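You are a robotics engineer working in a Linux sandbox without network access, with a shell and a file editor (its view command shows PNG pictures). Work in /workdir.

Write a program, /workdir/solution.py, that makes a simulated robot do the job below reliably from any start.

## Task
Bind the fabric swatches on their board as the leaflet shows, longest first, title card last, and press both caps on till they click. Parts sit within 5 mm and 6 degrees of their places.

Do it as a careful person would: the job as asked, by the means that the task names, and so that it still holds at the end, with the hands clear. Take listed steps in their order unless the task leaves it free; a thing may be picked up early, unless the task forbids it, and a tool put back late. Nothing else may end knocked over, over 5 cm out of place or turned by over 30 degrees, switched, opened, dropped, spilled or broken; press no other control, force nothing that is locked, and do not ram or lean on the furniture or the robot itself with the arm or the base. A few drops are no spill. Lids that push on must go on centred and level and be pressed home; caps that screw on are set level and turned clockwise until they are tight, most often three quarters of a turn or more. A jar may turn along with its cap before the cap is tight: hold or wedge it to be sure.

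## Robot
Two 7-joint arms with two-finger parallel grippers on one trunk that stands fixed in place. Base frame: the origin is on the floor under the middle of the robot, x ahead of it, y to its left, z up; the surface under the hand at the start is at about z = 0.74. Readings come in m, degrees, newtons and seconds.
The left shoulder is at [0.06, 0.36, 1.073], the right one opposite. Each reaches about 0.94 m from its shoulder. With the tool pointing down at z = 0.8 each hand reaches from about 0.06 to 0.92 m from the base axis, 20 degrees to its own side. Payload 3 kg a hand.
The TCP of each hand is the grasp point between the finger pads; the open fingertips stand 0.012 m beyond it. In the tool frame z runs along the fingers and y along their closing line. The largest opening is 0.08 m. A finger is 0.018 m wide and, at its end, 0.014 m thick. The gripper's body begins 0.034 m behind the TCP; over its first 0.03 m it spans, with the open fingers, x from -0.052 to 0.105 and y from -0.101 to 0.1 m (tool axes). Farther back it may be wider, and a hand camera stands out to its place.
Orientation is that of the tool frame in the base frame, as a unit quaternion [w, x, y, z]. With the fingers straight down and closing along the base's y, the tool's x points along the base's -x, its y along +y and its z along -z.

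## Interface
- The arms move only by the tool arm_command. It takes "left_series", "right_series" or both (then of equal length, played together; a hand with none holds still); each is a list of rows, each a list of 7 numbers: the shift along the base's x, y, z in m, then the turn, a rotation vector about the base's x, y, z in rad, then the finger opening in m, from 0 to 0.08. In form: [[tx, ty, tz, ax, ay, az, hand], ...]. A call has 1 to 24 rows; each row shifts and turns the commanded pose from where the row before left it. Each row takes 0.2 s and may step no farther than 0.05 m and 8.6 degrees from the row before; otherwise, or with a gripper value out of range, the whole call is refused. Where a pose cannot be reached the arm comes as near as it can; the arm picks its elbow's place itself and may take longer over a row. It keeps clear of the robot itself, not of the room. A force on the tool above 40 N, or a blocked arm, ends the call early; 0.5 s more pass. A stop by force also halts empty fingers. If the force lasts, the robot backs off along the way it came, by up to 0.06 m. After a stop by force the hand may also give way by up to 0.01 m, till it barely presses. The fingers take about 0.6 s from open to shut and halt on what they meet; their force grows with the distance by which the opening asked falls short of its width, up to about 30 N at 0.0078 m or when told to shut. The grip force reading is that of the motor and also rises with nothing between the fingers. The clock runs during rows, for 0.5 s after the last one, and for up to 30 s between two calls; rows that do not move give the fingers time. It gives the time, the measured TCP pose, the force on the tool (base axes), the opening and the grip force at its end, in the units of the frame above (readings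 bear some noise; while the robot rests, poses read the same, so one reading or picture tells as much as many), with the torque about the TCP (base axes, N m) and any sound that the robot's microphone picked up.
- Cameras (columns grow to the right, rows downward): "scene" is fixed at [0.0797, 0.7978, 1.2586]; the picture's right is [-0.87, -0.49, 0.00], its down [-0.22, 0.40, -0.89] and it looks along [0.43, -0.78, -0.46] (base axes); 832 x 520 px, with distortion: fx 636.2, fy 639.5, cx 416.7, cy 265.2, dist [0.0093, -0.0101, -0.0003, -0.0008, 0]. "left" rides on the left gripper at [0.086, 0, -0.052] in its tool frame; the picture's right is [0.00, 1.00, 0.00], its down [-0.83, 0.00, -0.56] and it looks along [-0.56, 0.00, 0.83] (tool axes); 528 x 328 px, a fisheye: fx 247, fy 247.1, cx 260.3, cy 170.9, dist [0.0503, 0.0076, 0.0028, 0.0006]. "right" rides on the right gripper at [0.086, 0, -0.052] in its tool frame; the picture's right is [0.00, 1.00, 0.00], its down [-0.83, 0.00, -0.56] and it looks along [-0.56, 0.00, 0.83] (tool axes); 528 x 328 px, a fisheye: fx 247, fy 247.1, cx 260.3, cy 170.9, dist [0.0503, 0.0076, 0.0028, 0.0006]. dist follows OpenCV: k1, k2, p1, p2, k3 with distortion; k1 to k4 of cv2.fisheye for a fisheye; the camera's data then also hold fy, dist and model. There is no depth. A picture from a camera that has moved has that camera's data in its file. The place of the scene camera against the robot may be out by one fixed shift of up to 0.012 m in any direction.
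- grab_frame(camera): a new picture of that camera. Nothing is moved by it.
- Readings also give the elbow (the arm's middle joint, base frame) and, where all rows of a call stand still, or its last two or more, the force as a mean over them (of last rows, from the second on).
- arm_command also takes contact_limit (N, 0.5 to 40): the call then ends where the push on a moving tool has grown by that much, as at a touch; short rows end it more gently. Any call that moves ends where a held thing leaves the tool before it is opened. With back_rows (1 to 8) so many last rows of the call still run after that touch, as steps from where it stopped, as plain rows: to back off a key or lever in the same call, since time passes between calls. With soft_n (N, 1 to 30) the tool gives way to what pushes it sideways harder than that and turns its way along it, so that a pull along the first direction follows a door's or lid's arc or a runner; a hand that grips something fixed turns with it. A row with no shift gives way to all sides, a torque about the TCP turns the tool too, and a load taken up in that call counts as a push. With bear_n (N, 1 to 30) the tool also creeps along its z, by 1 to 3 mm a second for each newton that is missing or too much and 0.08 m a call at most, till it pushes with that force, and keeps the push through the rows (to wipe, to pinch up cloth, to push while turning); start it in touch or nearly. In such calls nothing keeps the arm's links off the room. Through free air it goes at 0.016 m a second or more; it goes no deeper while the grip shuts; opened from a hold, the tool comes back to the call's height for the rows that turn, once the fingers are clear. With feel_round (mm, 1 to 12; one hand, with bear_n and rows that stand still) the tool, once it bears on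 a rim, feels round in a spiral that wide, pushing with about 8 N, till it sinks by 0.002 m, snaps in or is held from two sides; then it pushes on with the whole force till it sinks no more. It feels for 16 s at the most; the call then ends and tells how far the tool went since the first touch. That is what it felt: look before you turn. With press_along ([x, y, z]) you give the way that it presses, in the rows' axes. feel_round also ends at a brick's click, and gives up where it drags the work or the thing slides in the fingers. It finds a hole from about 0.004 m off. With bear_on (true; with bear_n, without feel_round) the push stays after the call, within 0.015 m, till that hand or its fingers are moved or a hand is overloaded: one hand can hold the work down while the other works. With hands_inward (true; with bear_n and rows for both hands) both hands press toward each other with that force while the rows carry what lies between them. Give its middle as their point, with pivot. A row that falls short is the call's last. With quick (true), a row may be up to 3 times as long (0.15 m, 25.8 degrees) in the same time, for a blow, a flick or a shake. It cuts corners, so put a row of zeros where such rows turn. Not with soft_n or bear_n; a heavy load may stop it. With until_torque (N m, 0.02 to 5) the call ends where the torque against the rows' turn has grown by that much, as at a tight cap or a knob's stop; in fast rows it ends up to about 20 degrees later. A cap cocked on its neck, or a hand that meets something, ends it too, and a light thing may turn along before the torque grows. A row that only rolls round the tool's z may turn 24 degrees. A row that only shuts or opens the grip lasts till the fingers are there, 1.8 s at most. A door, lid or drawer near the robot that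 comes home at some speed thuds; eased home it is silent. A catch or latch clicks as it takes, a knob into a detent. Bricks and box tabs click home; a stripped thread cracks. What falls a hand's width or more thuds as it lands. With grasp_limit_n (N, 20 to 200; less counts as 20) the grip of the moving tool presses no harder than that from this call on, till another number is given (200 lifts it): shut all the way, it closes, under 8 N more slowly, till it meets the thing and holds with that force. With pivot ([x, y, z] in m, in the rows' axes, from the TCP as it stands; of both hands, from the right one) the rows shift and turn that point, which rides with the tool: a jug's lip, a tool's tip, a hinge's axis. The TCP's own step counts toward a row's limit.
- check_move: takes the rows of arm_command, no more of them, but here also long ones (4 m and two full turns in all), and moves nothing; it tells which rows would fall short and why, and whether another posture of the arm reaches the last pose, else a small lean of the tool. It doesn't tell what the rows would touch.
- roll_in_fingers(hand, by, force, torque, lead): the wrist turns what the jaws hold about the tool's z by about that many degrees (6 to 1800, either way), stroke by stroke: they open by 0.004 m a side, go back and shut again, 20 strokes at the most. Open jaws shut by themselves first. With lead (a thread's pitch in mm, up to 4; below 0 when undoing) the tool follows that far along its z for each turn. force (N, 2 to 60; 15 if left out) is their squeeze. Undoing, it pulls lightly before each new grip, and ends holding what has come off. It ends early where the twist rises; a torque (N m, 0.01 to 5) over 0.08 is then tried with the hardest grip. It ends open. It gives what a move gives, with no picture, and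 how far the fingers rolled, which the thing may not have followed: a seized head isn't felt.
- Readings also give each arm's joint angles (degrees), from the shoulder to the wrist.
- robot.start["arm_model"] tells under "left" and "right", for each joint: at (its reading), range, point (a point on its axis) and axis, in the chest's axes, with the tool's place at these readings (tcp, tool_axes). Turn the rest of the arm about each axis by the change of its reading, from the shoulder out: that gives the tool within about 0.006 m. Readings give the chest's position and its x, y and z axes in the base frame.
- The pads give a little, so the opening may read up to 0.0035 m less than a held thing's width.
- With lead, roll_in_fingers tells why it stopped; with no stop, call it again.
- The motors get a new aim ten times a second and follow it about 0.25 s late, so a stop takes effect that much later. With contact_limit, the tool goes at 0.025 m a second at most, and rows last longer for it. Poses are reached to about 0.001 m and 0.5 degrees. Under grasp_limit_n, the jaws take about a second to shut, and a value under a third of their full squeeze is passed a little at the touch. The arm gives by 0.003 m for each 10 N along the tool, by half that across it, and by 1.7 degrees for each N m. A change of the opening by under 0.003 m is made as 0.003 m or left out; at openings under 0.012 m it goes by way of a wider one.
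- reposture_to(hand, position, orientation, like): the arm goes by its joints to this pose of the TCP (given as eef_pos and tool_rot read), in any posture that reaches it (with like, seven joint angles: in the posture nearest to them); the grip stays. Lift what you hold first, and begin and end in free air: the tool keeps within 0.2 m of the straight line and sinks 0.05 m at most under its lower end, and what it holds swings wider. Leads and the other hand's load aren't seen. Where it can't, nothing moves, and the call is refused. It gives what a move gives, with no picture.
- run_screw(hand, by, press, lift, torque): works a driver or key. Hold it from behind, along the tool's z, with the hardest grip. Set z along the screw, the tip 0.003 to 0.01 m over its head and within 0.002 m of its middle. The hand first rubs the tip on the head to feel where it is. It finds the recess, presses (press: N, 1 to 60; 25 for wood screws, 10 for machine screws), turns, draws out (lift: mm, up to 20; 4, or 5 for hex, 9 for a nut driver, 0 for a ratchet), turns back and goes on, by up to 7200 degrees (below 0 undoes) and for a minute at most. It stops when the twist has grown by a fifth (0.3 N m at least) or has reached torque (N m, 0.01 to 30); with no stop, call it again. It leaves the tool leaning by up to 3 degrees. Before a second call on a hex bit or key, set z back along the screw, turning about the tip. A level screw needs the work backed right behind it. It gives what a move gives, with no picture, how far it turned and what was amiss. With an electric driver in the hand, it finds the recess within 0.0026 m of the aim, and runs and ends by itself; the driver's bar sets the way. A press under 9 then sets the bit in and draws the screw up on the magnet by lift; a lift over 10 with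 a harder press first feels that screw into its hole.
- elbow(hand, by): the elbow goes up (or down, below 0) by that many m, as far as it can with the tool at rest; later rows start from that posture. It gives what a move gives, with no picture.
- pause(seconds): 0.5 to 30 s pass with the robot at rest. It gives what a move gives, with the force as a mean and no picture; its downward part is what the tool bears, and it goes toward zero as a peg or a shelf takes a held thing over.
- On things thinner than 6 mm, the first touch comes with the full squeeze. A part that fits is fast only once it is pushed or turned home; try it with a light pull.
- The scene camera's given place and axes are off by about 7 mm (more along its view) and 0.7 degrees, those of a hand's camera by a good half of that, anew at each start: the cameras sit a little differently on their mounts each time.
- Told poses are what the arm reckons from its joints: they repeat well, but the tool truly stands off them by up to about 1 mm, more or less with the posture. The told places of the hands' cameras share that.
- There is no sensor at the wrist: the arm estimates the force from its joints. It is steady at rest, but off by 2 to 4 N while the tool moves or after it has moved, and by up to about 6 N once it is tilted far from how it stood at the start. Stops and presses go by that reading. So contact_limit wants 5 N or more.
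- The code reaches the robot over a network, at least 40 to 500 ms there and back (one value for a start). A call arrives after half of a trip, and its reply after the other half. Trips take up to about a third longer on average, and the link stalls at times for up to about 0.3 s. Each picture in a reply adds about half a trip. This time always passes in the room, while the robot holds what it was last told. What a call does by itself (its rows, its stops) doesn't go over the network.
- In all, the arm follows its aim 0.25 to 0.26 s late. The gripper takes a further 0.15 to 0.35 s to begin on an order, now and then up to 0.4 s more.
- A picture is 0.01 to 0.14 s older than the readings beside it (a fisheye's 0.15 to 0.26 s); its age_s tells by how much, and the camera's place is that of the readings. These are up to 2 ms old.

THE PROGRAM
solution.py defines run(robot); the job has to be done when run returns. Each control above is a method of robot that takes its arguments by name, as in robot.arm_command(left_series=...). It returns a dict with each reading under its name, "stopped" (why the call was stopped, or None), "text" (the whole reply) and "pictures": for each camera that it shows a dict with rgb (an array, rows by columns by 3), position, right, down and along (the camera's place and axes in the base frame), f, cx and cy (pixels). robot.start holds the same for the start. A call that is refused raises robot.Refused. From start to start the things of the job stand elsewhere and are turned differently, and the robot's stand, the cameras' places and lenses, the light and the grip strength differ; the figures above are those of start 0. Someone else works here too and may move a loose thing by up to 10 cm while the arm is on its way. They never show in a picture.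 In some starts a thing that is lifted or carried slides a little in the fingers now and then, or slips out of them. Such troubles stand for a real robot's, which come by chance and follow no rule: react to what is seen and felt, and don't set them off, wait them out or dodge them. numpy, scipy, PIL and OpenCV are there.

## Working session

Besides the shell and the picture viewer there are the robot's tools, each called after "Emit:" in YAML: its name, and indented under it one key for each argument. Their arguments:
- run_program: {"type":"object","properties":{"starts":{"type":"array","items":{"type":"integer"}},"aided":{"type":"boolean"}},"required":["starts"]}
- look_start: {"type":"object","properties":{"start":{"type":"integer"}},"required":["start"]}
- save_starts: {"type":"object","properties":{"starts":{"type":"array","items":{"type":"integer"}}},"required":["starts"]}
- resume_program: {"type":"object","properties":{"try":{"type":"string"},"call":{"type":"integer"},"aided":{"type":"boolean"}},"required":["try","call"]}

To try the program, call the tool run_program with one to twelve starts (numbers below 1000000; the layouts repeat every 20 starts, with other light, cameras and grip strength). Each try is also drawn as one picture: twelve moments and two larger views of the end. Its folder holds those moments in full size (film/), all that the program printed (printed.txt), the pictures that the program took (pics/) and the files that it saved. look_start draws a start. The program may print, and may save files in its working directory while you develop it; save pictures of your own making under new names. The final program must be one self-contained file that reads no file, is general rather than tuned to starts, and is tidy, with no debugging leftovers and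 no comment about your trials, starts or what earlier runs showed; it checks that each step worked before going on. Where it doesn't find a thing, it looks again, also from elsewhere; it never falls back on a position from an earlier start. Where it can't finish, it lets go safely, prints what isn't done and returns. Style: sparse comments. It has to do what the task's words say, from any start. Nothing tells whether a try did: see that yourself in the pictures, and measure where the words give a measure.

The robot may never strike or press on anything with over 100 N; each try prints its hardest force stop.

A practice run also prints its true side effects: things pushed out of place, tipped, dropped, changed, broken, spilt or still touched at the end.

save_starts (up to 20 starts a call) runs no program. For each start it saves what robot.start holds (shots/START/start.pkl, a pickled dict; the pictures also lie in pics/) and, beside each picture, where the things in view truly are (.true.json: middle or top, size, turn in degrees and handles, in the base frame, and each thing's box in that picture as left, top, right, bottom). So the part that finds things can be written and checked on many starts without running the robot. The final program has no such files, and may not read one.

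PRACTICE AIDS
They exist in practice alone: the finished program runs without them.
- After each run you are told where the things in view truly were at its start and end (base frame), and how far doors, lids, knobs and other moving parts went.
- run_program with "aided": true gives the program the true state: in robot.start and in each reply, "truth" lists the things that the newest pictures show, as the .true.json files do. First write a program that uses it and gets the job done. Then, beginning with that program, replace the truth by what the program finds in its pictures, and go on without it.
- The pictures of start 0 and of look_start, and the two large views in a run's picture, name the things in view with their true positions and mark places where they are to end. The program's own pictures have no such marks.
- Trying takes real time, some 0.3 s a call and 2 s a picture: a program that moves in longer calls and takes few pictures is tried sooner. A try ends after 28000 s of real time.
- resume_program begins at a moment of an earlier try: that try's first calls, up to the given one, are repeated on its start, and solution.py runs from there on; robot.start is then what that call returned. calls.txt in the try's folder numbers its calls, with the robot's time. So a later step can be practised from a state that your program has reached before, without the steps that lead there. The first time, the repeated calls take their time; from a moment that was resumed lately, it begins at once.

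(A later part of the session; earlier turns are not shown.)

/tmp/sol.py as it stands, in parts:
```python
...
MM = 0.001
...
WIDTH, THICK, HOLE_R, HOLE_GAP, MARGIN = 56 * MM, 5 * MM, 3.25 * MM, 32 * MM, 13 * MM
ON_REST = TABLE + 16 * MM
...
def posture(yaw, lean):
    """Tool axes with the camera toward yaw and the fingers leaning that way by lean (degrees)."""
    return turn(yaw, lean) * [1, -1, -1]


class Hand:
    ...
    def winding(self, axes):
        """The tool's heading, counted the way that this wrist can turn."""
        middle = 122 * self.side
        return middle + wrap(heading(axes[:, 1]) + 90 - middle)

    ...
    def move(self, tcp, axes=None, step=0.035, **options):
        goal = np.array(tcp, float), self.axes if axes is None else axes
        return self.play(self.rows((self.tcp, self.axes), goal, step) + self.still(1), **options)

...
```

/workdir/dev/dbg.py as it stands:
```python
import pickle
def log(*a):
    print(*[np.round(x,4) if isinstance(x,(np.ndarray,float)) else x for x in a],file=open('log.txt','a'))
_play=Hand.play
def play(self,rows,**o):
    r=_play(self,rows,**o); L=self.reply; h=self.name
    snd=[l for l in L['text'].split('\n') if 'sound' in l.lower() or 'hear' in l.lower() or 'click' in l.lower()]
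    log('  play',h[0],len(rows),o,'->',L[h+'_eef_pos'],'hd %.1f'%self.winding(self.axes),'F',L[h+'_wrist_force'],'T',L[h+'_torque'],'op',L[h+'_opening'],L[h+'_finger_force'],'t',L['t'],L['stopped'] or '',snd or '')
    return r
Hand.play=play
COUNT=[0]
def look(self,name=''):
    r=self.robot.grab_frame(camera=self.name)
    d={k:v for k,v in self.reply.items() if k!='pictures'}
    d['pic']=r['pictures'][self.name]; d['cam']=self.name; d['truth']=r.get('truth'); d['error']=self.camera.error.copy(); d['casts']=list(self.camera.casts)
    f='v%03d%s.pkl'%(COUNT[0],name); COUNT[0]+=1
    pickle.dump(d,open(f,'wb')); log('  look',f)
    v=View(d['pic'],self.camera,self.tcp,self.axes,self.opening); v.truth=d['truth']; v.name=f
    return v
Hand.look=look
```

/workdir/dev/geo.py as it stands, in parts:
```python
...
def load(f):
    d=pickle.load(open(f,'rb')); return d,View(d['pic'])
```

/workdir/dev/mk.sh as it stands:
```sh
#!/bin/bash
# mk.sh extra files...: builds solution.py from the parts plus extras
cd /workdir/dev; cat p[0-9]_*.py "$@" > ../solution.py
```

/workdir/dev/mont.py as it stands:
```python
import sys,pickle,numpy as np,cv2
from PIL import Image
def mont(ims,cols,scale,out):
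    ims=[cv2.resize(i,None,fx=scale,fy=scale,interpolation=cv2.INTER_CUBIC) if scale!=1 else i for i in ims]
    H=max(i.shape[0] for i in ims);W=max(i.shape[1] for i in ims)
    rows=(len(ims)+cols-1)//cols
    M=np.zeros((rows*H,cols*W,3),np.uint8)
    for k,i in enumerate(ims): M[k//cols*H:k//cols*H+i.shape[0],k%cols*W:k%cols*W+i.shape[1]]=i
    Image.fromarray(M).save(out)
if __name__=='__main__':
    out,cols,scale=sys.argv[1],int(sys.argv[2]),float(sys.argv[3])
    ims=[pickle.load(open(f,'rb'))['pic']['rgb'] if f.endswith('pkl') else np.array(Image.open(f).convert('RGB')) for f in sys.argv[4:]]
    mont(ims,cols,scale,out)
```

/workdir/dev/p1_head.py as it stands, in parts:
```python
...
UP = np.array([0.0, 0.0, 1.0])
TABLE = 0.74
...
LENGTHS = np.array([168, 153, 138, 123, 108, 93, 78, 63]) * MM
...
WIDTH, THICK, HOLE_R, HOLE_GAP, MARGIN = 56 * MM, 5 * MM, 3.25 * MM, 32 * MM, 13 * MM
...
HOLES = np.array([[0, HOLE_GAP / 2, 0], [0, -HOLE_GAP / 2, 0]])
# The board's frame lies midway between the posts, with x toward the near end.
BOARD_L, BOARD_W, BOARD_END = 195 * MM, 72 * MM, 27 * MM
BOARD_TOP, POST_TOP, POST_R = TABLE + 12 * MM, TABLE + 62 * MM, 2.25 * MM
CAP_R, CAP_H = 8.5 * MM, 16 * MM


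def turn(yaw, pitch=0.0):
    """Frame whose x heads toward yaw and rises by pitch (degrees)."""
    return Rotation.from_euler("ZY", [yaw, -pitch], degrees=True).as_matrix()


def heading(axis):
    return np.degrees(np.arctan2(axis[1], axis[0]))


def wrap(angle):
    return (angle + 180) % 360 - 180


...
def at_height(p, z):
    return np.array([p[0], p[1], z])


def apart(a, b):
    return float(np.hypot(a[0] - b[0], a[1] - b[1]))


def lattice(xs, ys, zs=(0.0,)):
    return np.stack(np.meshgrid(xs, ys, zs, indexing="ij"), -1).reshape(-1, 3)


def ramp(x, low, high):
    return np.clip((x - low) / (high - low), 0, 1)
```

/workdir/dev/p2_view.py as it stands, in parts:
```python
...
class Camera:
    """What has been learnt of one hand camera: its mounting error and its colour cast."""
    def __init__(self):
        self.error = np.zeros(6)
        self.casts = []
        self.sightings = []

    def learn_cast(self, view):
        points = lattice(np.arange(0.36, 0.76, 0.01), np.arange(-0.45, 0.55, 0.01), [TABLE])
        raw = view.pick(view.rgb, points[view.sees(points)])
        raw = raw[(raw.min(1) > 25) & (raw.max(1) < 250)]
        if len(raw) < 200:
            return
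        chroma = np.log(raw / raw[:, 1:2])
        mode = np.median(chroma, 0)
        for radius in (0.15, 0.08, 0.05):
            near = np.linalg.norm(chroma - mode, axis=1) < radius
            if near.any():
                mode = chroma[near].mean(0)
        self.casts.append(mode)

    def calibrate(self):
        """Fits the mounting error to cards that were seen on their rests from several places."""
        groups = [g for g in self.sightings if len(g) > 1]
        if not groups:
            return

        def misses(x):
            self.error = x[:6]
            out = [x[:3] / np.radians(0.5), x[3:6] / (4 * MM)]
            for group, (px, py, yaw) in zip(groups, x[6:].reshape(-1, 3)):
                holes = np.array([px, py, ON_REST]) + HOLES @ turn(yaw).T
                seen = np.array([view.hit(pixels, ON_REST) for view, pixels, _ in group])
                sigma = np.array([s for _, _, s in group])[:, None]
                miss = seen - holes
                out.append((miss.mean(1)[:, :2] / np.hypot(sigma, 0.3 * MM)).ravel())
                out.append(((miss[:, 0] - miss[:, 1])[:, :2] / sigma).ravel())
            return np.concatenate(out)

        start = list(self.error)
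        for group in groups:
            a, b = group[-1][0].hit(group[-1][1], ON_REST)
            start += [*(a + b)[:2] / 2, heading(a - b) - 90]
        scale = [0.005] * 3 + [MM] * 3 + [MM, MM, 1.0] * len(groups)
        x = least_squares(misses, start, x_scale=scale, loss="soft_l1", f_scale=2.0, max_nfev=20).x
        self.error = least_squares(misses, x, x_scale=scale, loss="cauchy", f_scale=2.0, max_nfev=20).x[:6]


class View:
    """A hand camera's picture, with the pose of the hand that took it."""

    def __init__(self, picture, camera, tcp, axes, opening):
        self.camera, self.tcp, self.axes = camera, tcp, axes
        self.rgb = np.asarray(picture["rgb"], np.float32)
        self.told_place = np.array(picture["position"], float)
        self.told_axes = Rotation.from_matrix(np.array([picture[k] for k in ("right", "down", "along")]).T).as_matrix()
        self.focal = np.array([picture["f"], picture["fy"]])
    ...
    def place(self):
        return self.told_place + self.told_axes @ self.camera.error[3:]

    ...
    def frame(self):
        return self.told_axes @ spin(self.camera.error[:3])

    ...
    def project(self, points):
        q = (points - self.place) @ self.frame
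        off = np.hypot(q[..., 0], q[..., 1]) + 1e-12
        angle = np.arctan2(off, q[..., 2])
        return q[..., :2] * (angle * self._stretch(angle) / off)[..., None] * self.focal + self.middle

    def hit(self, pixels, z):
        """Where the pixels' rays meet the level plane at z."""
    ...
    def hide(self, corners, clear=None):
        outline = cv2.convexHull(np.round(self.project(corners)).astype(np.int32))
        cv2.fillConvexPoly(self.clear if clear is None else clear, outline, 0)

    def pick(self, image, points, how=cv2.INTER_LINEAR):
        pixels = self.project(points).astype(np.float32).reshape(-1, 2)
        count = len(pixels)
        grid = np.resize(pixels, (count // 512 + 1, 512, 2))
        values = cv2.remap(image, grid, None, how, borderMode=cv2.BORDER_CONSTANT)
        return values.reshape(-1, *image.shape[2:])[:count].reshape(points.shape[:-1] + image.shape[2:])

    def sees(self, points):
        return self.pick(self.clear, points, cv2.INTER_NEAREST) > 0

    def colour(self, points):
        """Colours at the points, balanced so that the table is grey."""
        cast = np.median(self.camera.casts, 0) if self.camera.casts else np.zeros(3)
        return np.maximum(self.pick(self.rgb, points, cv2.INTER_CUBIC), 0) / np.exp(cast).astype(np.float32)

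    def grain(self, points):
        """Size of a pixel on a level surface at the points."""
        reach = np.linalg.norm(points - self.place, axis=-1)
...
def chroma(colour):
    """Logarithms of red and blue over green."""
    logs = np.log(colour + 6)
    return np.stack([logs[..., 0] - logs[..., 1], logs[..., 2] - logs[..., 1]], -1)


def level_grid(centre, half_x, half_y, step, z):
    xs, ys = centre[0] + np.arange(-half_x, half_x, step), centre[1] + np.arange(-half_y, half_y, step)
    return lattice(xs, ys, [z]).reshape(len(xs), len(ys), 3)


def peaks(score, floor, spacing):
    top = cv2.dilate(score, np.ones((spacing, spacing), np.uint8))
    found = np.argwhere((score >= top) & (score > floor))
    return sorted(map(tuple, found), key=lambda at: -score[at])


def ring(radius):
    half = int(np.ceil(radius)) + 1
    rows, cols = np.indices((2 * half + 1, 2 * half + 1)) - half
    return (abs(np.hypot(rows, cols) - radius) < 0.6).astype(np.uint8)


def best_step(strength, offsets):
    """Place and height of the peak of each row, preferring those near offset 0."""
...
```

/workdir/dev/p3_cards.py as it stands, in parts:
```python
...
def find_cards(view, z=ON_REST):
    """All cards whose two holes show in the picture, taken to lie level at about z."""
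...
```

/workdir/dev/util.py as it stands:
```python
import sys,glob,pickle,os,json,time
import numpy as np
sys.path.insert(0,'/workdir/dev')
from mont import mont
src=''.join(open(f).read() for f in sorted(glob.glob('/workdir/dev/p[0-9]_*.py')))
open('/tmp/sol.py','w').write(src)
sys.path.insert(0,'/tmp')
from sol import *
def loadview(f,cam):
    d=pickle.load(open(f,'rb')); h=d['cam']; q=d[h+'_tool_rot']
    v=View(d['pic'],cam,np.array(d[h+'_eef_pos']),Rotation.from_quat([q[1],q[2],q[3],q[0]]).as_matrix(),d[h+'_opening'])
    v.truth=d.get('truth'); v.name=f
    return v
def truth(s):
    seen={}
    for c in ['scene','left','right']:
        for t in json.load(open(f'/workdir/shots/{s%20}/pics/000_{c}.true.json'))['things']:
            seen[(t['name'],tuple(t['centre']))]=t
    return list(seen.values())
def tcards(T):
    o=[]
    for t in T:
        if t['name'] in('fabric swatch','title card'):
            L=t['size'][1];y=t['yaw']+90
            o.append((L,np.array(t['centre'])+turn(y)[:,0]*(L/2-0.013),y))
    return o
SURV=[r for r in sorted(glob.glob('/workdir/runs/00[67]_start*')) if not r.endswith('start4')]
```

```bash
cd /workdir; python3 - <<'E'
s=open('dev/p2_view.py').read()
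a=s.index('    def calibrate(self):'); b=s.index('class View:')
s=s[:a]+'''    def calibrate(self):
        """Fits the mounting error to the holes of cards that were seen on their rests from several places."""
        def misses(error):
            self.error = error
            out = [error[:3] / np.radians(0.4), error[3:] / (4 * MM)]
            for group in self.sightings:
                seen = np.array([view.hit(pixels, ON_REST)[:, :2] for view, pixels, _ in group])
                sigma = np.array([s for _, _, s in group])
                loose = np.hypot(sigma, 0.25 * MM)
                middles, gaps = seen.mean(1), seen[:, 0] - seen[:, 1]
                gap = np.average(gaps, 0, sigma ** -2)
                out.append(((middles - np.average(middles, 0, loose ** -2)) / loose[:, None]).ravel())
                out.append(((gaps - gap * HOLE_GAP / np.linalg.norm(gap)) / sigma[:, None]).ravel())
            return np.concatenate(out)

        error = self.error
        for scale in (30, 8, 3, 2, 2):
            miss = misses(error)
            slope = np.array([misses(error + step) - miss for step in 1e-5 * np.eye(6)]).T / 1e-5
            weight = 1 / np.sqrt(1 + (miss / scale) ** 2)
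            weight[:6] = 1
            error = error - np.linalg.lstsq(slope * weight[:, None], miss * weight, rcond=None)[0]
        self.error = error


'''+s[b:]
open('dev/p2_view.py','w').write(s)
E
OMP_NUM_THREADS=1 python3 /tmp/t_cal.py
```

```text
 0 l n=14 d=0.2 [ 0.05 -0.12 -0.35] [1.7 2.  0.2] mean [ 0.2 -1.2] sd [0.2 0.3] spread 0.20 0.8 t 2.7 0.2
 0 r n=14 d=0.1 [-0.2  -0.14  0.29] [ 0.   1.6 -1.5] mean [-1.3 -1.2] sd [0.3 0.3] spread 0.15 0.3 t 1.9 0.1
 1 l n=13 d=0.1 [0.1  0.02 0.03] [-0.1  2.2  5.3] mean [-0.1 -0. ] sd [0.4 0.1] spread 0.23 0.8 t 1.7 0.1
 1 r n=16 d=0.1 [-0.18 -0.   -0.07] [ 3.  -0.4 -6.8] mean [ 0.6 -0.5] sd [0.3 0.2] spread 0.14 0.5 t 1.8 0.1
10 l n=13 d=0.0 [-0.    0.01  0.06] [-0.1 -0.4 -0.6] mean [ 1.3 -1.6] sd [0.1 0.2] spread 0.13 0.3 t 0.9 0.1
10 r n=15 d=4.2 [0.09 0.4  0.06] [-0.  -0.3  8.3] mean [5.8 2. ] sd [0.2 0.4] spread 0.15 0.5 t 1.5 0.1
 2 l n=12 d=0.1 [-0.23  0.14  0.22] [-0.5  0.2  5.4] mean [0.4 1. ] sd [0.6 0.2] spread 0.12 0.6 t 2.5 0.2
 2 r n=13 d=0.1 [0.02 0.29 0.2 ] [-3.  -2.   2.2] mean [ 0.3 -0.2] sd [0.3 0.1] spread 0.19 0.3 t 1.8 0.1
 3 l n=15 d=0.2 [-0.17  0.01 -0.01] [ 2.5 -1.  -2. ] mean [-0.5 -0.6] sd [0.2 0.2] spread 0.23 0.4 t 1.9 0.1
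 3 r n=15 d=0.0 [-0.22  0.04  0.11] [-1.   2.  -0.8] mean [ 0.1 -0.3] sd [0.2 0.2] spread 0.15 0.2 t 1.1 0.1
 5 l n=13 d=0.0 [-0.26 -0.1   0.03] [-0.4 -0.3  3.6] mean [1.5 4.3] sd [0.3 0.2] spread 0.18 0.4 t 2.3 0.2
 5 r n=14 d=0.1 [-0.23 -0.22  0.22] [1.7 5.4 4.8] mean [0.2 1. ] sd [0.3 0.3] spread 0.11 0.3 t 2.3 0.2
 6 l n=17 d=0.0 [ 0.19 -0.09 -0.31] [ 5.5 -1.5  2.1] mean [-1.4 -0.1] sd [0.3 0. ] spread 0.25 0.5 t 2.5 0.2
 6 r n=16 d=0.1 [-0.07  0.06  0.21] [ 1.6  3.9 -0.9] mean [-0.8  0.6] sd [0.3 0.1] spread 0.24 0.4 t 0.9 0.1
 7 l n=18 d=0.1 [0.35 0.35 0.19] [ 2.1  1.1 -5.9] mean [-1.2 -1.7] sd [0.3 0.3] spread 0.16 0.5 t 1.7 0.1
 7 r n=14 d=0.1 [ 0.09  0.12 -0.48] [ 2.8 -3.7 -4.4] mean [-1.2 -0.1] sd [0.1 0.3] spread 0.17 0.3 t 2.0 0.1
 8 l n=13 d=0.0 [-0.13 -0.08  0.2 ] [-0.4  0.1  8.2] mean [-0.2  0.9] sd [0.5 0.3] spread 0.06 0.5 t 1.4 0.2
 8 r n=14 d=0.2 [ 0.12 -0.44  0.24] [ 2.5 -2.6  3.6] mean [1.2 0.7] sd [0.4 0.4] spread 0.20 0.3 t 1.9 0.1
 9 l n=16 d=0.2 [-0.15 -0.22  0.41] [ 1.   0.6 -7. ] mean [-1.   0.5] sd [0.3 0.4] spread 0.11 0.5 t 1.9 0.2
 9 r n=15 d=0.2 [ 0.07 -0.44  0.  ] [3.2 1.5 3.7] mean [-0.5 -0.4] sd [0.4 0.2] spread 0.12 0.4 t 3.0 0.2
12 l n=15 d=0.1 [ 0.18  0.11 -0.09] [ 0.3 -0.9  4.4] mean [4.4 3.5] sd [0.2 0.3] spread 0.17 0.6 t 2.7 0.2
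12 r n=13 d=0.0 [-0.19 -0.15  0.04] [-0.1 -0.3  2.5] mean [-0.3  2.9] sd [0.1 0.1] spread 0.17 0.3 t 0.8 0.1
15 l n=16 d=0.2 [-0.21 -0.31  0.17] [-2.7 -1.2  4.1] mean [0.6 1.7] sd [0.5 0.7] spread 0.12 0.6 t 1.0 0.1
15 r n=15 d=0.2 [-0.13 -0.1   0.02] [1.3 2.9 1.9] mean [1.2 0.5] sd [0.3 0.4] spread 0.30 1.8 t 1.0 0.1
16 l n=15 d=0.0 [-0.18  0.1  -0.1 ] [-1.7  2.4 -1.1] mean [-1.1  0.2] sd [0.2 0.3] spread 0.18 0.4 t 2.9 0.2
16 r n=14 d=0.1 [ 0.   -0.13 -0.22] [ 2.3 -0.8 -4.6] mean [0.3 1.4] sd [0.4 0.1] spread 0.17 0.3 t 0.8 0.1
19 l n=14 d=0.0 [-0.17  0.08 -0.62] [2.5 4.9 3.9] mean [ 1. -1.] sd [0.1 0.5] spread 0.27 0.6 t 1.5 0.1
19 r n=12 d=0.0 [0.22 0.16 0.2 ] [-0.1  0.1 -1.4] mean [-0.6  1.9] sd [0.2 0.3] spread 0.12 0.2 t 0.7 0.1
```

```bash
cd /workdir; python3 - <<'E'
s=open('dev/p2_view.py').read()
s=s.replace('''    def colour(self, points):
        """Colours at the points, balanced so that the table is grey."""
        cast = np.median(self.camera.casts, 0) if self.camera.casts else np.zeros(3)
        return np.maximum(self.pick(self.rgb, points, cv2.INTER_CUBIC), 0) / np.exp(cast).astype(np.float32)
''','''    def colour(self, points):
        """Colours at the points, balanced so that the table is grey."""
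        return np.maximum(self.pick(self.rgb, points, cv2.INTER_CUBIC), 0) / self.camera.gain

    def yellowness(self):
        return -chroma(cv2.GaussianBlur(self.rgb, (0, 0), 0.7) / self.camera.gain)[..., 1]
''')
s=s.replace('''        self.casts = []
        self.sightings = []
''','''        self.gain = np.ones(3, np.float32)
        self.casts = []
        self.sightings = []
''')
s=s.replace('''        self.casts.append(mode)
''','''        self.casts.append(mode)
        self.gain = np.exp(np.median(self.casts, 0)).astype(np.float32)
''')
open('dev/p2_view.py','w').write(s)
s=open('dev/p1_head.py').read()
s=s.replace('''BOARD_TOP, POST_TOP, POST_R = TABLE + 12 * MM, TABLE + 62 * MM, 2.25 * MM
CAP_R, CAP_H = 8.5 * MM, 16 * MM
''','''BOARD_TOP, POST_TOP, POST_R = TABLE + 12 * MM, TABLE + 62 * MM, 2.25 * MM
CAP_R, CAP_H = 8.5 * MM, 16 * MM

# Round things as circles of (depth under their top, radius).
POST_TIP = [(0.0, 1.3 * MM), (3 * MM, POST_R)]
CAP_SHAPE = [(0.0, 2 * MM), (1 * MM, 5.5 * MM), (3 * MM, CAP_R), (CAP_H, CAP_R)]
''')
open('dev/p1_head.py','w').write(s)
E
cat > dev/p4_brass.py <<'E'
# ---------------------------------------------------------------- posts and caps

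def silhouette(view, top, shape, count=24):
    """Points on the outline of an upright round thing, and their level normals."""
    depths, radii = np.array(shape).T
    away = top - view.place
    bearing, distance = np.arctan2(away[1], away[0]), np.hypot(away[0], away[1])
    angles = bearing + np.arange(count) * 2 * np.pi / count
    support = (distance * np.cos(angles - bearing)[:, None] + radii) / (depths - away[2])
    depth, radius = (column[np.argmax(support, 1)] for column in (depths, radii))
    if distance > 1.5 * radii[-1]:
        flank = np.linspace(depths[-2], depths[-1], 9)[1:-1]
        tangent = np.arccos(-radii[-1] / distance)
        angles = np.r_[angles, np.repeat([bearing + tangent, bearing - tangent], len(flank))]
        depth, radius = np.r_[depth, flank, flank], np.r_[radius, np.full(2 * len(flank), radii[-1])]
    normals = np.stack([np.cos(angles), np.sin(angles), 0 * angles], 1)
    return top + radius[:, None] * normals - np.outer(depth, UP), normals


def brass_edges(view, points, normals, half):
    """How far along their normals the points lie from where brass ends, and how clear that edge is."""
    grain = view.grain(points).mean()
    half = max(half, 2 * grain)
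    offsets = np.linspace(-half, half, 21)
    probes = points[:, None] + offsets[:, None] * normals[:, None]
    inner, outer = (view.colour(probes + s * 0.7 * grain * normals[:, None]) for s in (-1, 1))
    bright = np.maximum(inner, outer).max((1, 2))[:, None] + 15
    shift, strength = best_step((inner - outer) @ np.array([0.3, 0.5, -1.0]) / bright, offsets)
    return shift, ramp(strength, 0.01, 0.06) * view.sees(probes[:, ::10]).all(1)


def robust_step(jacobian, shift, weight, prior, grain):
    miss = shift
    for scale in np.geomspace(4 * grain, 0.5 * grain, 6):
        w = weight / np.sqrt(1 + (miss / scale) ** 2)
        x = np.linalg.lstsq(np.vstack([jacobian * w[:, None], np.diag(prior)]), np.r_[shift * w, 0 * prior], rcond=None)[0]
        miss = shift - jacobian @ x
    return x, abs(miss) < max(0.4 * MM, grain)


class Board:
    def __init__(self, place, yaw):
        self.place, self.yaw = at_height(place, POST_TOP), yaw
        self.support = 0.0

    def points(self, local):
        """Local x and y, with z as in the base frame."""
        return at_height(self.place, 0) + np.asarray(local) @ turn(self.yaw).T

    @property
    def tips(self):
        return self.points(HOLES + POST_TOP * UP)

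    def stack(self, count, margin=0.0):
        layers = [lattice([MARGIN - LENGTHS[i] - margin, MARGIN + margin], [-WIDTH / 2 - margin, WIDTH / 2 + margin],
                          [BOARD_TOP, stack_top(i + 1)]) for i in range(count)]
        return [self.points(layer) for layer in layers]


def stack_top(count):
    return BOARD_TOP + count * THICK


def post_edges(view, tip, floor, half):
    points, normals = silhouette(view, tip, POST_TIP + [(tip[2] - floor, POST_R)])
    shift, weight = brass_edges(view, points, normals, half)
    behind = view.hit(view.project(points), floor)
    if floor > BOARD_TOP:
        return points, normals, shift, weight * (np.linalg.norm((behind - tip)[:, :2], axis=1) > HOLE_R + 0.6 * MM)
    return points, normals, shift, weight * np.where(points[:, 2] > floor + MM, 1, 0.3)


def fit_board(view, board, count):
    """Moves the board so that its posts, above that many cards, lie on their outlines in the picture."""
    grain = float(view.grain(board.place))
    for half in np.array([1.8, 1.2, 1.0]) * MM:
        parts = [post_edges(view, tip, stack_top(count), half) for tip in board.tips]
        points, normals, shift, weight = (np.concatenate(column) for column in zip(*parts))
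        sides = np.repeat([1, -1], [len(part[0]) for part in parts])
        across = turn(board.yaw)[:, 1]
        jacobian = np.column_stack([normals[:, :2], np.cross(points - board.place, normals)[:, 2],
                                    np.ones(len(points)), sides * (normals @ across)])
        x, good = robust_step(jacobian, shift, weight, np.array([0.05, 0.05, 0.001, 0.6, 0.6]), grain)
        board.place, board.yaw = board.place + [x[0], x[1], 0], board.yaw + np.degrees(x[2])
    board.support = min(float(np.sum((good * weight)[sides == s])) for s in (1, -1))
    board.extra = x[3:]
    return board


def find_tips(view, floor):
    """Places where the picture shows a thin upright brass rod between floor and the posts' height."""
    yellow = view.yellowness()
    thin = cv2.morphologyEx(yellow, cv2.MORPH_TOPHAT, np.ones((21, 21), np.uint8))
    pixels = np.argwhere((thin > 0.22) & (yellow > 0.3) & (view.clear > 0))[:, ::-1]
    tips = view.hit(pixels.astype(float), POST_TOP - 2 * MM)
    tips = tips[(view.grain(tips) < 1.8 * MM) & (np.sum((tips - view.place) * view.frame[:, 2], 1) > 0)]
    if not len(tips):
        return []
    away = (tips - view.place) * [1, 1, 0]
    away /= np.linalg.norm(away, axis=1, keepdims=True) + 1e-9
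    clear = POST_R + 1.2 * MM + view.grain(tips)[:, None]
    beside = np.cross(away, UP) * clear
    rod = tips - np.linspace(0, 0.8 * (POST_TOP - 2 * MM - floor), 7)[:, None, None] * UP
    core = view.pick(yellow, rod)
    contrast = core - np.maximum(view.pick(yellow, rod + beside), view.pick(yellow, rod - beside))
    end = core[0] - view.pick(yellow, tips + away * clear)
    score = np.minimum(np.sort(contrast, 0)[:5].mean(0), end) + 0.1 * (contrast[0] + end)
    found = []
    for i in np.argsort(-score)[:600]:
        if score[i] > 0.2 and all(apart(tips[i], tip) > 5 * MM for tip, _ in found):
            found.append((tips[i], float(score[i])))
    return found[:12]


def is_wood(colour):
    red, blue = np.moveaxis(chroma(colour), -1, 0)
    return (red > 0.1) & (red < 0.42) & (blue < -0.14) & (blue > -0.62)


def rim_match(view, board, count):
    """How well wood fills the board's rim and ends outside it, from -1 to 1."""
    def border(grow, z):
        xs = np.linspace(BOARD_END - BOARD_L + 12 * MM, BOARD_END - 12 * MM, 20)
        sides = lattice(xs, [-BOARD_W / 2 - grow, BOARD_W / 2 + grow], [z])
        ends = lattice([BOARD_END - BOARD_L - grow, BOARD_END + grow], np.linspace(-24, 24, 10) * MM, [z])
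        return board.points(np.vstack([sides, ends]))

    clear = view.clear.copy()
    for layer in board.stack(count, 2 * MM):
        view.hide(layer, clear)
    shares = []
    for points, wood in ((border(-4 * MM, BOARD_TOP), True), (border(12 * MM, TABLE + 6 * MM), False)):
        points = points[view.pick(clear, points, cv2.INTER_NEAREST) > 0]
        shares.append(np.sum(2.0 * (is_wood(view.colour(points)) == wood) - 1) / (len(points) + 4))
    return float(min(shares))


def find_board(view, count):
    """The board with that many cards on it, or None."""
    tips, best, top = find_tips(view, stack_top(count)), None, 0.0
    for i, (a, first) in enumerate(tips):
        for b, second in tips[:i]:
            if abs(apart(a, b) - HOLE_GAP) > 4 * MM:
                continue
            for side in (90, -90):
                board = fit_board(view, Board((a + b) / 2, wrap(heading(a - b) + side)), count)
                match = rim_match(view, board, count)
                if match > 0.3 and board.support > 4 and match * min(first, second) > top:
                    best, top = board, match * min(first, second)
                    best.match, best.score = match, min(first, second)
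    return best


def fit_cap(view, top):
    """The middle of an upright cap's top, fitted to its outline, and the share of the outline that agrees."""
    grain = float(view.grain(top))
    for half in np.array([3.0, 1.8, 1.2]) * MM:
        points, normals = silhouette(view, top, CAP_SHAPE, 36)
        shift, weight = brass_edges(view, points, normals, half)
        x, good = robust_step(np.column_stack([normals[:, :2], np.ones(len(points))]), shift, weight,
                              np.array([0.05, 0.05, 1.0]), grain)
        top = top + [x[0], x[1], 0]
    fit_cap.extra = x[2]
    return top, float(np.sum(good * weight) / max(np.sum(view.sees(points)), 20))


def find_caps(view, z=TABLE + CAP_H):
    """Tops of the brass things of a cap's size that stand with their top at z."""
    step, height = MM, view.place[2] - z
    grid = level_grid(view.place, min(0.3, 1.5 * height), min(0.32, 1.7 * height), step, z - CAP_H / 2)
    yellow = view.pick(view.yellowness(), grid)
    usable = cv2.erode((view.sees(grid) & (view.grain(grid) < 2.1 * MM)).astype(np.uint8), ring(8))
    around = ring(17).astype(np.float32)
    core = cv2.blur(np.minimum(yellow, 1.1), (11, 11))
    score = (core - cv2.filter2D(yellow, -1, around / around.sum())) * usable * (core > 0.6)
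    caps = []
    for at in peaks(score, 0.42, 15)[:10]:
        top, share = fit_cap(view, at_height(grid[at], z))
        if share > 0.5 and all(apart(top, cap) > CAP_R for cap in caps):
            caps.append(top)
            find_caps.info.append((top, share, score[at], core[at], fit_cap.extra))
    return caps
find_caps.info = []


E
cat > /tmp/t_b.py <<'E'
import sys; sys.path.insert(0,'/workdir/dev')
from util import *
from multiprocessing import Pool
def calib(r,h):
    f=f'/tmp/cal_{os.path.basename(r)}_{h}.pkl'
    cam=Camera(); vs=[loadview(f'{r}/{h}{i}.pkl',cam) for i in range(5)]
    for v in vs: cam.learn_cast(v)
    if os.path.exists(f): cam.error=pickle.load(open(f,'rb')); return cam,vs
    groups=[]
    for v in vs:
        for c in find_cards(v):
            px=v.project(c.points(HOLES)); p=v.hit(px,ON_REST).mean(0); sg=0.25*c.grain
            for q,g in groups:
                if apart(p,q)<0.03: g.append((v,px,sg)); break
            else: groups.append((p,[(v,px,sg)]))
    cam.sightings=[g for _,g in groups]; cam.calibrate(); pickle.dump(cam.error,open(f,'wb'))
    return cam,vs
def one(r):
    s=int(r.split('start')[1]); T=truth(s); out=[]
    b=[t for t in T if t['name']=='swatch board'][0]; by=b['yaw']+90; B=np.array(b['centre'])+turn(by)[:,0]*0.0705
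    caps=[np.array(t['centre']) for t in T if t['name']=='brass cap']
    for h in ('left','right'):
        cam,vs=calib(r,h); o=f'{s:2d} {h[0]} '; o2='     caps '
        for i,v in enumerate(vs):
            bd=find_board(v,0)
            if bd: o+=f'|{i}: {np.round((bd.place-B)[:2]*1000,1)} {wrap(bd.yaw-by):.1f} m{bd.match:.1f} s{bd.score:.1f} '
            find_caps.info.clear(); find_caps(v)
            o2+=f'|{i}:'
            for top,share,sc,core,ex in find_caps.info:
                d=min(apart(top,c) for c in caps)
                o2+=f' {d*1000:.1f}' if d<0.01 else f' FALSE({top[0]:.2f},{top[1]:.2f},{share:.2f},{sc:.2f},{core:.2f})'
        out+=[o,o2]
    return '\n'.join(out)
if __name__=='__main__':
    for o in Pool(2).map(one,SURV): print(o)
E
OMP_NUM_THREADS=1 python3 /tmp/t_b.py
```

```text
 0 l 
     caps |0: 2.3 1.6|1:|2: 2.6|3: 1.3 1.6 FALSE(0.86,0.06,0.82,0.66,0.70)|4: 1.3 1.0 FALSE(0.85,0.13,0.92,0.64,0.67)
 0 r 
     caps |0: 1.8 1.1|1:|2:|3: 0.7 1.0|4: 2.2 1.4 FALSE(0.85,0.16,0.68,0.58,0.62)
 1 l |3: [-2.4 -0.3] 0.2 m0.8 s0.6 |4: [-3.2 -0.7] 0.7 m0.7 s0.5 
     caps |0: 1.5 0.9|1:|2:|3:|4: 0.6
 1 r |3: [-2.  -2.1] -0.5 m0.9 s0.7 |4: [-2.1 -0.9] -0.3 m0.9 s0.5 
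     caps |0: 1.2 1.3|1:|2:|3:|4: 1.1
10 l |3: [-2.1 -2.1] 0.3 m0.9 s0.6 |4: [-2.1 -1.6] 0.3 m0.6 s0.7 
     caps |0: 1.9 2.0|1:|2:|3:|4: 1.8
10 r |3: [-1.8 -0.4] -0.5 m0.7 s0.5 |4: [-1.7 -0.6] 0.1 m0.9 s0.7 
     caps |0: 1.6 1.0|1: 1.1|2:|3:|4: 0.5
 2 l |3: [-1.8  0.3] 0.7 m0.8 s1.0 |4: [-1.8  1.1] 0.8 m0.9 s0.6 
     caps |0: 1.3 1.7|1: 1.9|2: FALSE(0.91,0.16,0.64,0.64,0.69)|3: FALSE(0.86,0.29,0.56,0.57,0.61)|4: FALSE(0.91,0.30,0.68,0.59,0.66)
 2 r |4: [-2.8  0.8] 0.2 m0.9 s0.8 
     caps |0: 0.9 1.3|1: 0.8|2:|3:|4:
 3 l |3: [-3.8 -2.1] 1.0 m0.9 s0.6 |4: [-3.6 -1. ] -0.5 m0.9 s0.6 
     caps |0: 0.5|1: 0.6|2:|3:|4: FALSE(0.84,-0.15,0.72,0.60,0.65)
 3 r |3: [-2.5 -2.4] -0.6 m0.9 s0.9 |4: [-3.4 -0.7] 0.1 m0.9 s0.6 
     caps |0: 0.5 2.8|1: 1.1|2:|3: FALSE(0.85,-0.04,0.70,0.65,0.70)|4: FALSE(0.84,-0.12,0.92,0.69,0.72)
 5 l |3: [-2.1  2.8] 0.4 m0.9 s0.5 |4: [-1.7  3.7] 0.0 m0.9 s0.6 
     caps |0: 2.7 3.0|1: 3.3|2:|3: 4.3|4:
 5 r |3: [-2.8  3.2] 0.8 m0.8 s0.4 |4: [-3.1  0.7] 0.1 m0.9 s0.5 
     caps |0: 1.7|1: 2.8|2:|3:|4:
 6 l |0: [-3.4 -1.2] -3.3 m0.7 s0.4 |3: [-5.  -2.4] 0.9 m0.8 s0.8 |4: [-4.9 -0.8] 0.3 m0.9 s0.6 
     caps |0: 0.7 1.7|1: 1.3|2:|3: FALSE(0.82,0.06,0.72,0.64,0.70)|4: FALSE(0.81,0.14,0.92,0.62,0.66)
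 6 r |3: [-3.2 -1.1] 0.3 m0.8 s0.5 |4: [-3.5 -0. ] 0.5 m0.9 s0.7 
     caps |0: 1.3 2.3|1: 1.9|2:|3:|4:
 7 l |3: [-4.7 -2.4] -0.3 m0.8 s0.8 |4: [-5.1 -2.3] -0.0 m0.9 s0.5 
     caps |0: 1.3 1.0|1:|2:|3: 2.1 FALSE(0.87,0.05,0.92,0.68,0.73)|4: 1.9 FALSE(0.87,0.12,0.96,0.67,0.70)
 7 r |4: [-4.6 -0.5] -1.6 m0.8 s0.9 
     caps |0: 0.4 0.2|1:|2:|3: 1.3 FALSE(0.69,0.10,0.71,0.53,0.87)|4: 0.7 FALSE(0.87,0.16,0.62,0.63,0.67)
 8 l |2: [-3.1  0.9] -0.4 m0.9 s0.3 |3: [-3.4  1.1] 0.3 m0.9 s0.9 |4: [-3.4  1.6] 0.0 m0.9 s0.6 
     caps |0: 1.2|1: 1.1|2: FALSE(0.75,0.07,0.69,0.61,0.94)|3:|4: 0.7
 8 r |4: [-1.1  0.9] 0.1 m0.9 s0.4 
     caps |0: 0.8|1:|2: 1.0|3: 0.9|4: 1.2
 9 l |3: [-3.7  0.5] -0.1 m0.9 s0.9 |4: [-3.4  0.9] -0.1 m0.9 s0.8 
     caps |0: 0.4|1:|2:|3: 1.9|4: 1.4
 9 r |3: [-3.5  0.1] 0.4 m0.9 s0.7 |4: [-3.6  0.8] -0.4 m0.9 s0.7 
     caps |0: 0.7|1: 0.6|2: 0.9|3: 0.9 FALSE(0.79,0.05,0.67,0.47,0.79)|4: 0.8 1.9
12 l |0: [-1.1 -3.9] -0.3 m0.7 s0.3 |3: [7.3 1.7] 0.3 m0.9 s0.6 |4: [7.7 2.8] -0.8 m0.9 s0.6 
     caps |0: 5.9 4.8|1: 5.0|2:|3: 4.9|4: 5.5
12 r |3: [ 5.5 -6.4] 0.8 m0.3 s0.2 |4: [3.1 2.8] 0.3 m0.9 s0.7 
     caps |0: 3.7|1:|2:|3:|4: 3.2
15 l |0: [3.9 1.6] 0.9 m0.9 s0.5 |4: [2.8 2.3] 0.2 m0.9 s1.0 
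     caps |0: 1.7 1.7|1: 1.0 1.2|2:|3: 1.5|4: 2.5
15 r 
     caps |0: 1.8 2.2|1:|2:|3:|4:
16 l |3: [-4.5  1.5] 0.6 m0.9 s0.8 |4: [-4.3  1.3] 0.2 m0.9 s0.6 
     caps |0: 1.0|1:|2:|3: 1.2|4: 1.1 1.7
16 r |3: [-2.8  1. ] 0.4 m0.8 s0.8 |4: [-3.2  1.5] 0.5 m0.9 s0.7 
     caps |0: 1.2|1:|2: 1.3|3: 0.7 FALSE(0.79,0.04,0.65,0.49,0.77)|4: 0.4 0.9
19 l |2: [-2.6  0.5] 0.1 m0.9 s0.3 |3: [-3.   0.2] 0.7 m0.8 s0.7 |4: [-2.5  1.2] 0.2 m0.8 s0.7 
     caps |0: 1.4|1:|2: 1.9 FALSE(0.73,0.09,0.77,0.56,0.83)|3: 1.0|4: 0.6 0.7
19 r |4: [-3.7  3.3] 0.1 m0.9 s0.6 
     caps |0: 3.6|1:|2:|3: 2.4|4: 2.7 2.1
```

```bash
cd /workdir; sed -i 's/195 \* MM, 72 \* MM, 27 \* MM/195 * MM, 72 * MM, 30 * MM/' dev/p1_head.py
cat > dev/x2.py <<'E'
def run(robot):
    H={n:Hand(robot,n) for n in ('left','right')}
    for h in H.values():
        h.move([0.52,h.side*0.42,0.95],posture(0,25))
    rng=np.random.default_rng(0)
    for h in H.values():
        for trial in range(9):
            mode=trial%3
            yaw=rng.uniform(-5,25); P=np.array([rng.uniform(0.55,0.75),rng.uniform(-0.1,0.1),0.87]); R=posture(yaw,25)
            h.move(P-turn(yaw)[:,0]*0.035,R); h.move(P,R)
            out=[]
            for k in range(6):
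                e=h.tcp-P; ey=wrap(h.winding(h.axes)-yaw)
                out.append('%5.1f %5.1f %4.1f %4.1f'%(*(e*1000),ey))
                P=P-UP*0.004
                if mode==0: rows=[[0,0,-0.004,0,0,0,h.grip]]
                elif mode==1: rows=[[-e[0],-e[1],-0.004,0,0,-np.radians(ey),h.grip]]
                else: rows=[[-0.6*e[0],-0.6*e[1],-0.004,0,0,-0.6*np.radians(ey),h.grip]]
                h.play(rows)
            log('RES',h.name[0],mode,' | '.join(out))
        h.move([0.52,h.side*0.42,0.95],posture(0,25))
E
dev/mk.sh dbg.py x2.py
```

```text
(no output)
```

Emit:
run_program:
  starts: [1]
  aided: true

```text
start 1: the program ran to its end; ended at 155 s after 150 calls; force stops 0; side effects: none; picture: runs/009_start1/film.png
truly, at the start (base frame, m): swatch board middle [0.677, 0.0, 0.771], turned -90.0 degrees; fabric swatch middle [0.58, -0.214, 0.753], turned -79.0 degrees; fabric swatch middle [0.591, 0.302, 0.753], turned -102.0 degrees; fabric swatch middle [0.554, 0.132, 0.753], turned -102.0 degrees; fabric swatch middle [0.614, -0.384, 0.753], turned -79.0 degrees; fabric swatch middle [0.609, 0.387, 0.753], turned -102.0 degrees; fabric swatch middle [0.563, -0.128, 0.753], turned -79.0 degrees; fabric swatch middle [0.572, 0.217, 0.753], turned -102.0 degrees; title card middle [0.597, -0.299, 0.753], turned -79.0 degrees; brass cap middle [0.514, -0.043, 0.748], turned -96.0 degrees; brass cap middle [0.537, -0.001, 0.748], turned -144.0 degrees; card rest middle [0.589, -0.256, 0.745], turned -79.0 degrees; card rest middle [0.582, 0.26, 0.745], turned -102.0 degrees
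truly, at the end (base frame, m): swatch board middle [0.677, 0.0, 0.771], turned -90.0 degrees; fabric swatch middle [0.58, -0.214, 0.753], turned -79.0 degrees; fabric swatch middle [0.591, 0.302, 0.753], turned -102.0 degrees; fabric swatch middle [0.554, 0.132, 0.753], turned -102.0 degrees; fabric swatch middle [0.614, -0.384, 0.753], turned -79.0 degrees; fabric swatch middle [0.609, 0.387, 0.753], turned -102.0 degrees; fabric swatch middle [0.563, -0.128, 0.753], turned -79.0 degrees; fabric swatch middle [0.572, 0.217, 0.753], turned -102.0 degrees; title card middle [0.597, -0.299, 0.753], turned -79.0 degrees; brass cap middle [0.514, -0.043, 0.748], turned -96.0 degrees; brass cap middle [0.537, -0.001, 0.748], turned -144.0 degrees; card rest middle [0.582, 0.26, 0.745], turned -102.0 degrees; card rest middle [0.589, -0.256, 0.745], turned -79.0 degrees; folded bib middle [0.5, -0.78, 0.748], turned 3.0 degrees; mitten pack middle [0.64, -0.78, 0.748], turned -4.0 degrees
```

```bash
cd /workdir; grep RES runs/009_start1/log.txt | sort -k2,3
```

```text
RES l 0   0.6   1.0 -0.1  0.2 |   0.4   0.5 -0.3  0.2 |   0.6   0.3  0.4  0.2 |   0.4   0.3  0.2  0.2 |   0.7   0.1  0.0  0.2 |   0.5   0.0 -0.4  0.2
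RES l 0   0.8   0.3  0.5  0.3 |   0.7  -0.2  0.2  0.3 |   0.7   0.1  0.2  0.3 |   0.7   0.0  0.6  0.3 |   0.9   0.1  0.2  0.3 |   0.9   0.0  0.7  0.3
RES l 0   0.9   0.9 -0.6  0.1 |   1.1   0.8 -0.2  0.1 |   0.8   0.4 -0.3  0.1 |   0.9   0.3 -0.2  0.1 |   0.9   0.3  0.7  0.1 |   0.3   1.2 -0.4 -0.1
RES l 1   0.1   0.3 -0.2 -0.1 |   0.0   0.0  0.6 -0.2 |   0.2   0.2 -0.1  0.2 |   0.1  -0.1  0.0  0.2 |  -0.7  -0.3 -0.5 -0.2 |   0.1   0.3  0.6 -0.2
RES l 1   0.9   0.5 -0.3  0.1 |  -0.3  -0.0 -0.2  0.0 |  -0.1  -0.3  0.7  0.1 |  -0.1  -0.4  0.6  0.1 |   0.1   0.8  0.0 -0.4 |   0.8  -0.5  0.1  0.1
RES l 1  -0.0  -0.5 -0.4 -0.0 |  -0.0  -0.0 -0.5 -0.1 |   0.1  -0.0 -0.1 -0.1 |   0.2  -0.0 -0.3  0.3 |   0.1   0.3 -0.1 -0.1 |  -0.3  -0.4 -0.1 -0.1
RES l 2  -0.3   0.2  0.8 -0.1 |   0.1  -0.9  0.7 -0.1 |  -0.1   0.9  0.3 -0.1 |   0.3   0.6  0.0 -0.1 |   0.4  -0.3  0.7 -0.1 |  -0.2  -0.4  0.1 -0.1
RES l 2  -0.5   0.3 -0.7  0.2 |  -0.4  -0.0 -0.7  0.1 |   0.8  -0.0  0.2 -0.4 |   0.3  -0.0 -0.3  0.1 |  -0.1  -0.1 -0.6  0.1 |   0.1   0.2 -0.2  0.1
RES l 2  -0.8   0.0  0.4 -0.2 |   0.1  -0.3  0.5 -0.2 |   0.2  -0.3 -0.1 -0.3 |   0.1  -0.2  0.7  0.3 |   0.3  -0.5  0.4  0.2 |  -0.0   0.0  0.5  0.2
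RES r 0   0.2  -0.1  0.3  0.3 |   0.4  -0.1  0.1  0.3 |   0.3  -0.0 -0.1  0.3 |   0.3  -0.3  0.3  0.3 |   0.3  -0.2  0.1  0.2 |   0.2   0.1  0.3  0.3
RES r 0   0.3  -0.7  0.4  0.0 |   0.1  -0.5 -0.1  0.0 |   0.2  -0.4  0.6  0.0 |   0.2  -0.3  0.4  0.0 |   0.2  -0.3  0.5  0.0 |   0.3  -0.6  0.1  0.0
RES r 0   0.7  -0.1  0.1 -0.0 |   0.6  -0.1 -0.8 -0.0 |   0.5   0.1 -0.7 -0.0 |   0.7  -0.1 -0.8 -0.0 |   0.6  -0.0 -0.1  0.1 |   0.6  -0.0 -0.4  0.1
RES r 1  -0.3   0.2 -0.8  0.0 |  -0.2  -0.0  0.3 -0.1 |   0.3   0.4 -0.7 -0.1 |   0.7  -0.5 -0.6 -0.1 |  -0.6  -0.6 -0.5  0.2 |  -0.6   1.1 -0.6  0.3
RES r 1  -0.4   0.5 -0.6 -0.0 |   0.2  -0.4  0.0 -0.1 |  -0.0   0.0  0.4 -0.1 |  -0.0   0.2 -0.2  0.4 |   0.3  -0.1  0.0 -0.1 |  -0.0   0.2  0.1 -0.0
RES r 1  -0.4  -0.6 -0.3 -0.1 |   0.2  -0.0 -0.2 -0.1 |   0.1   0.5 -0.1  0.3 |   0.1   0.3  0.0 -0.1 |   0.1  -0.4  0.5 -0.1 |   0.2  -0.4 -0.2 -0.1
RES r 2  -0.1  -0.5 -0.8  0.1 |   0.0  -0.3 -1.1  0.1 |  -0.1  -0.2 -0.4  0.1 |  -0.3  -0.1 -0.8  0.1 |  -0.3  -0.3 -0.7  0.0 |   0.4   0.1 -0.4  0.0
RES r 2  -0.4   0.2 -1.1  0.6 |   0.0   0.2  0.0 -0.1 |   0.2  -0.1 -1.0  0.1 |   0.2  -0.1 -0.3  0.1 |   0.2   0.1 -0.9  0.1 |   0.1   0.3 -0.3  0.1
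RES r 2  -0.4   0.6  0.5  0.2 |  -0.2   0.1 -0.2  0.1 |   0.7  -0.1  0.7 -0.4 |   0.3   1.0  0.1  0.2 |   0.2  -1.2  0.0  0.1 |  -0.7   0.3  0.4  0.2
```

```bash
cd /workdir; grep -c "contact_limit': 8.*stopped" runs/008_start1/log.txt; python3 - <<'E'
import sys; sys.path.insert(0,'/workdir/dev')
from util import *
for s in range(20):
    T=truth(s); lf=[t for t in T if 'swatch leaflet' in t['name']]
    b=[t for t in T if t['name']=='swatch board'][0]; by=b['yaw']+90; B=np.array(b['centre'])+turn(by)[:,0]*0.0675
    pts=[]
    for t in T:
        if t['name'] in('swatch board','fabric swatch','title card','brass cap','card rest'):
            c=lattice([-t['size'][0]/2,t['size'][0]/2],[-t['size'][1]/2,t['size'][1]/2])@turn(t['yaw']).T+t['centre']; pts+=list(c)
    pts=np.array(pts); far=pts[np.argmax(pts[:,0])]
    print(s,'posts',np.round(B[:2],3),'yaw',wrap(by),'far',np.round(far[:2],3),'leaf',[(round(l['centre'][0]-0.096,3),l['centre'][1],l['yaw']+90) for l in lf],'caps',[t['centre'][:2] for t in T if t['name']=='brass cap'])
E
```

```text
0
0 posts [ 0.396 -0.13 ] yaw -177.0 far [ 0.759 -0.196] leaf [(0.773, 0.092, -1.0)] caps [[0.696, 0.055], [0.69, 0.004]]
1 posts [0.744 0.   ] yaw 0.0 far [0.775 0.036] leaf [] caps [[0.514, -0.043], [0.537, -0.001]]
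2 posts [0.698 0.069] yaw 2.0 far [ 0.742 -0.098] leaf [(0.809, 0.212, 3.0)] caps [[0.502, 0.096], [0.471, -0.175]]
3 posts [0.689 0.009] yaw 14.0 far [ 0.727 -0.018] leaf [] caps [[0.436, 0.235], [0.494, -0.28]]
4 posts [0.682 0.053] yaw 3.0 far [ 0.805 -0.099] leaf [] caps [[0.528, -0.079], [0.476, -0.036]]
5 posts [0.724 0.011] yaw -1.0 far [0.776 0.325] leaf [] caps [[0.562, 0.25], [0.504, -0.073]]
6 posts [0.665 0.03 ] yaw 8.0 far [0.723 0.319] leaf [(0.747, 0.098, 1.0)] caps [[0.475, -0.059], [0.46, 0.12]]
7 posts [0.692 0.066] yaw -3.0 far [ 0.751 -0.363] leaf [(0.784, 0.083, -6.0)] caps [[0.42, -0.003], [0.611, 0.001]]
8 posts [0.743 0.103] yaw -7.0 far [0.837 0.254] leaf [] caps [[0.515, 0.123], [0.794, -0.123]]
9 posts [0.785 0.017] yaw -1.0 far [ 0.821 -0.094] leaf [] caps [[0.812, -0.086], [0.542, -0.152]]
10 posts [ 0.755 -0.046] yaw -8.0 far [0.834 0.257] leaf [] caps [[0.544, 0.028], [0.474, -0.083]]
11 posts [0.694 0.136] yaw 32.0 far [ 0.803 -0.127] leaf [] caps [[0.467, 0.18], [0.48, 0.027]]
12 posts [0.67  0.058] yaw 175.0 far [0.837 0.079] leaf [(0.863, 0.053, -2.0)] caps [[0.52, 0.287], [0.606, -0.048]]
13 posts [0.566 0.041] yaw 1.0 far [0.823 0.292] leaf [] caps [[0.611, 0.222], [0.517, -0.141]]
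14 posts [0.656 0.025] yaw 16.0 far [ 0.759 -0.174] leaf [(0.834, 0.011, -12.0)] caps [[0.557, 0.192], [0.495, -0.421]]
15 posts [0.627 0.097] yaw -175.0 far [0.88  0.193] leaf [] caps [[0.536, 0.116], [0.554, 0.161]]
16 posts [0.782 0.006] yaw 0.0 far [0.812 0.042] leaf [] caps [[0.56, -0.04], [0.772, -0.108]]
17 posts [ 0.728 -0.001] yaw 4.0 far [ 0.761 -0.035] leaf [] caps [[0.56, 0.331], [0.525, -0.009]]
18 posts [ 0.756 -0.012] yaw 21.0 far [ 0.808 -0.23 ] leaf [] caps [[0.52, -0.151], [0.514, -0.075]]
19 posts [0.732 0.129] yaw -9.0 far [ 0.836 -0.297] leaf [] caps [[0.819, 0.089], [0.543, -0.013]]
```

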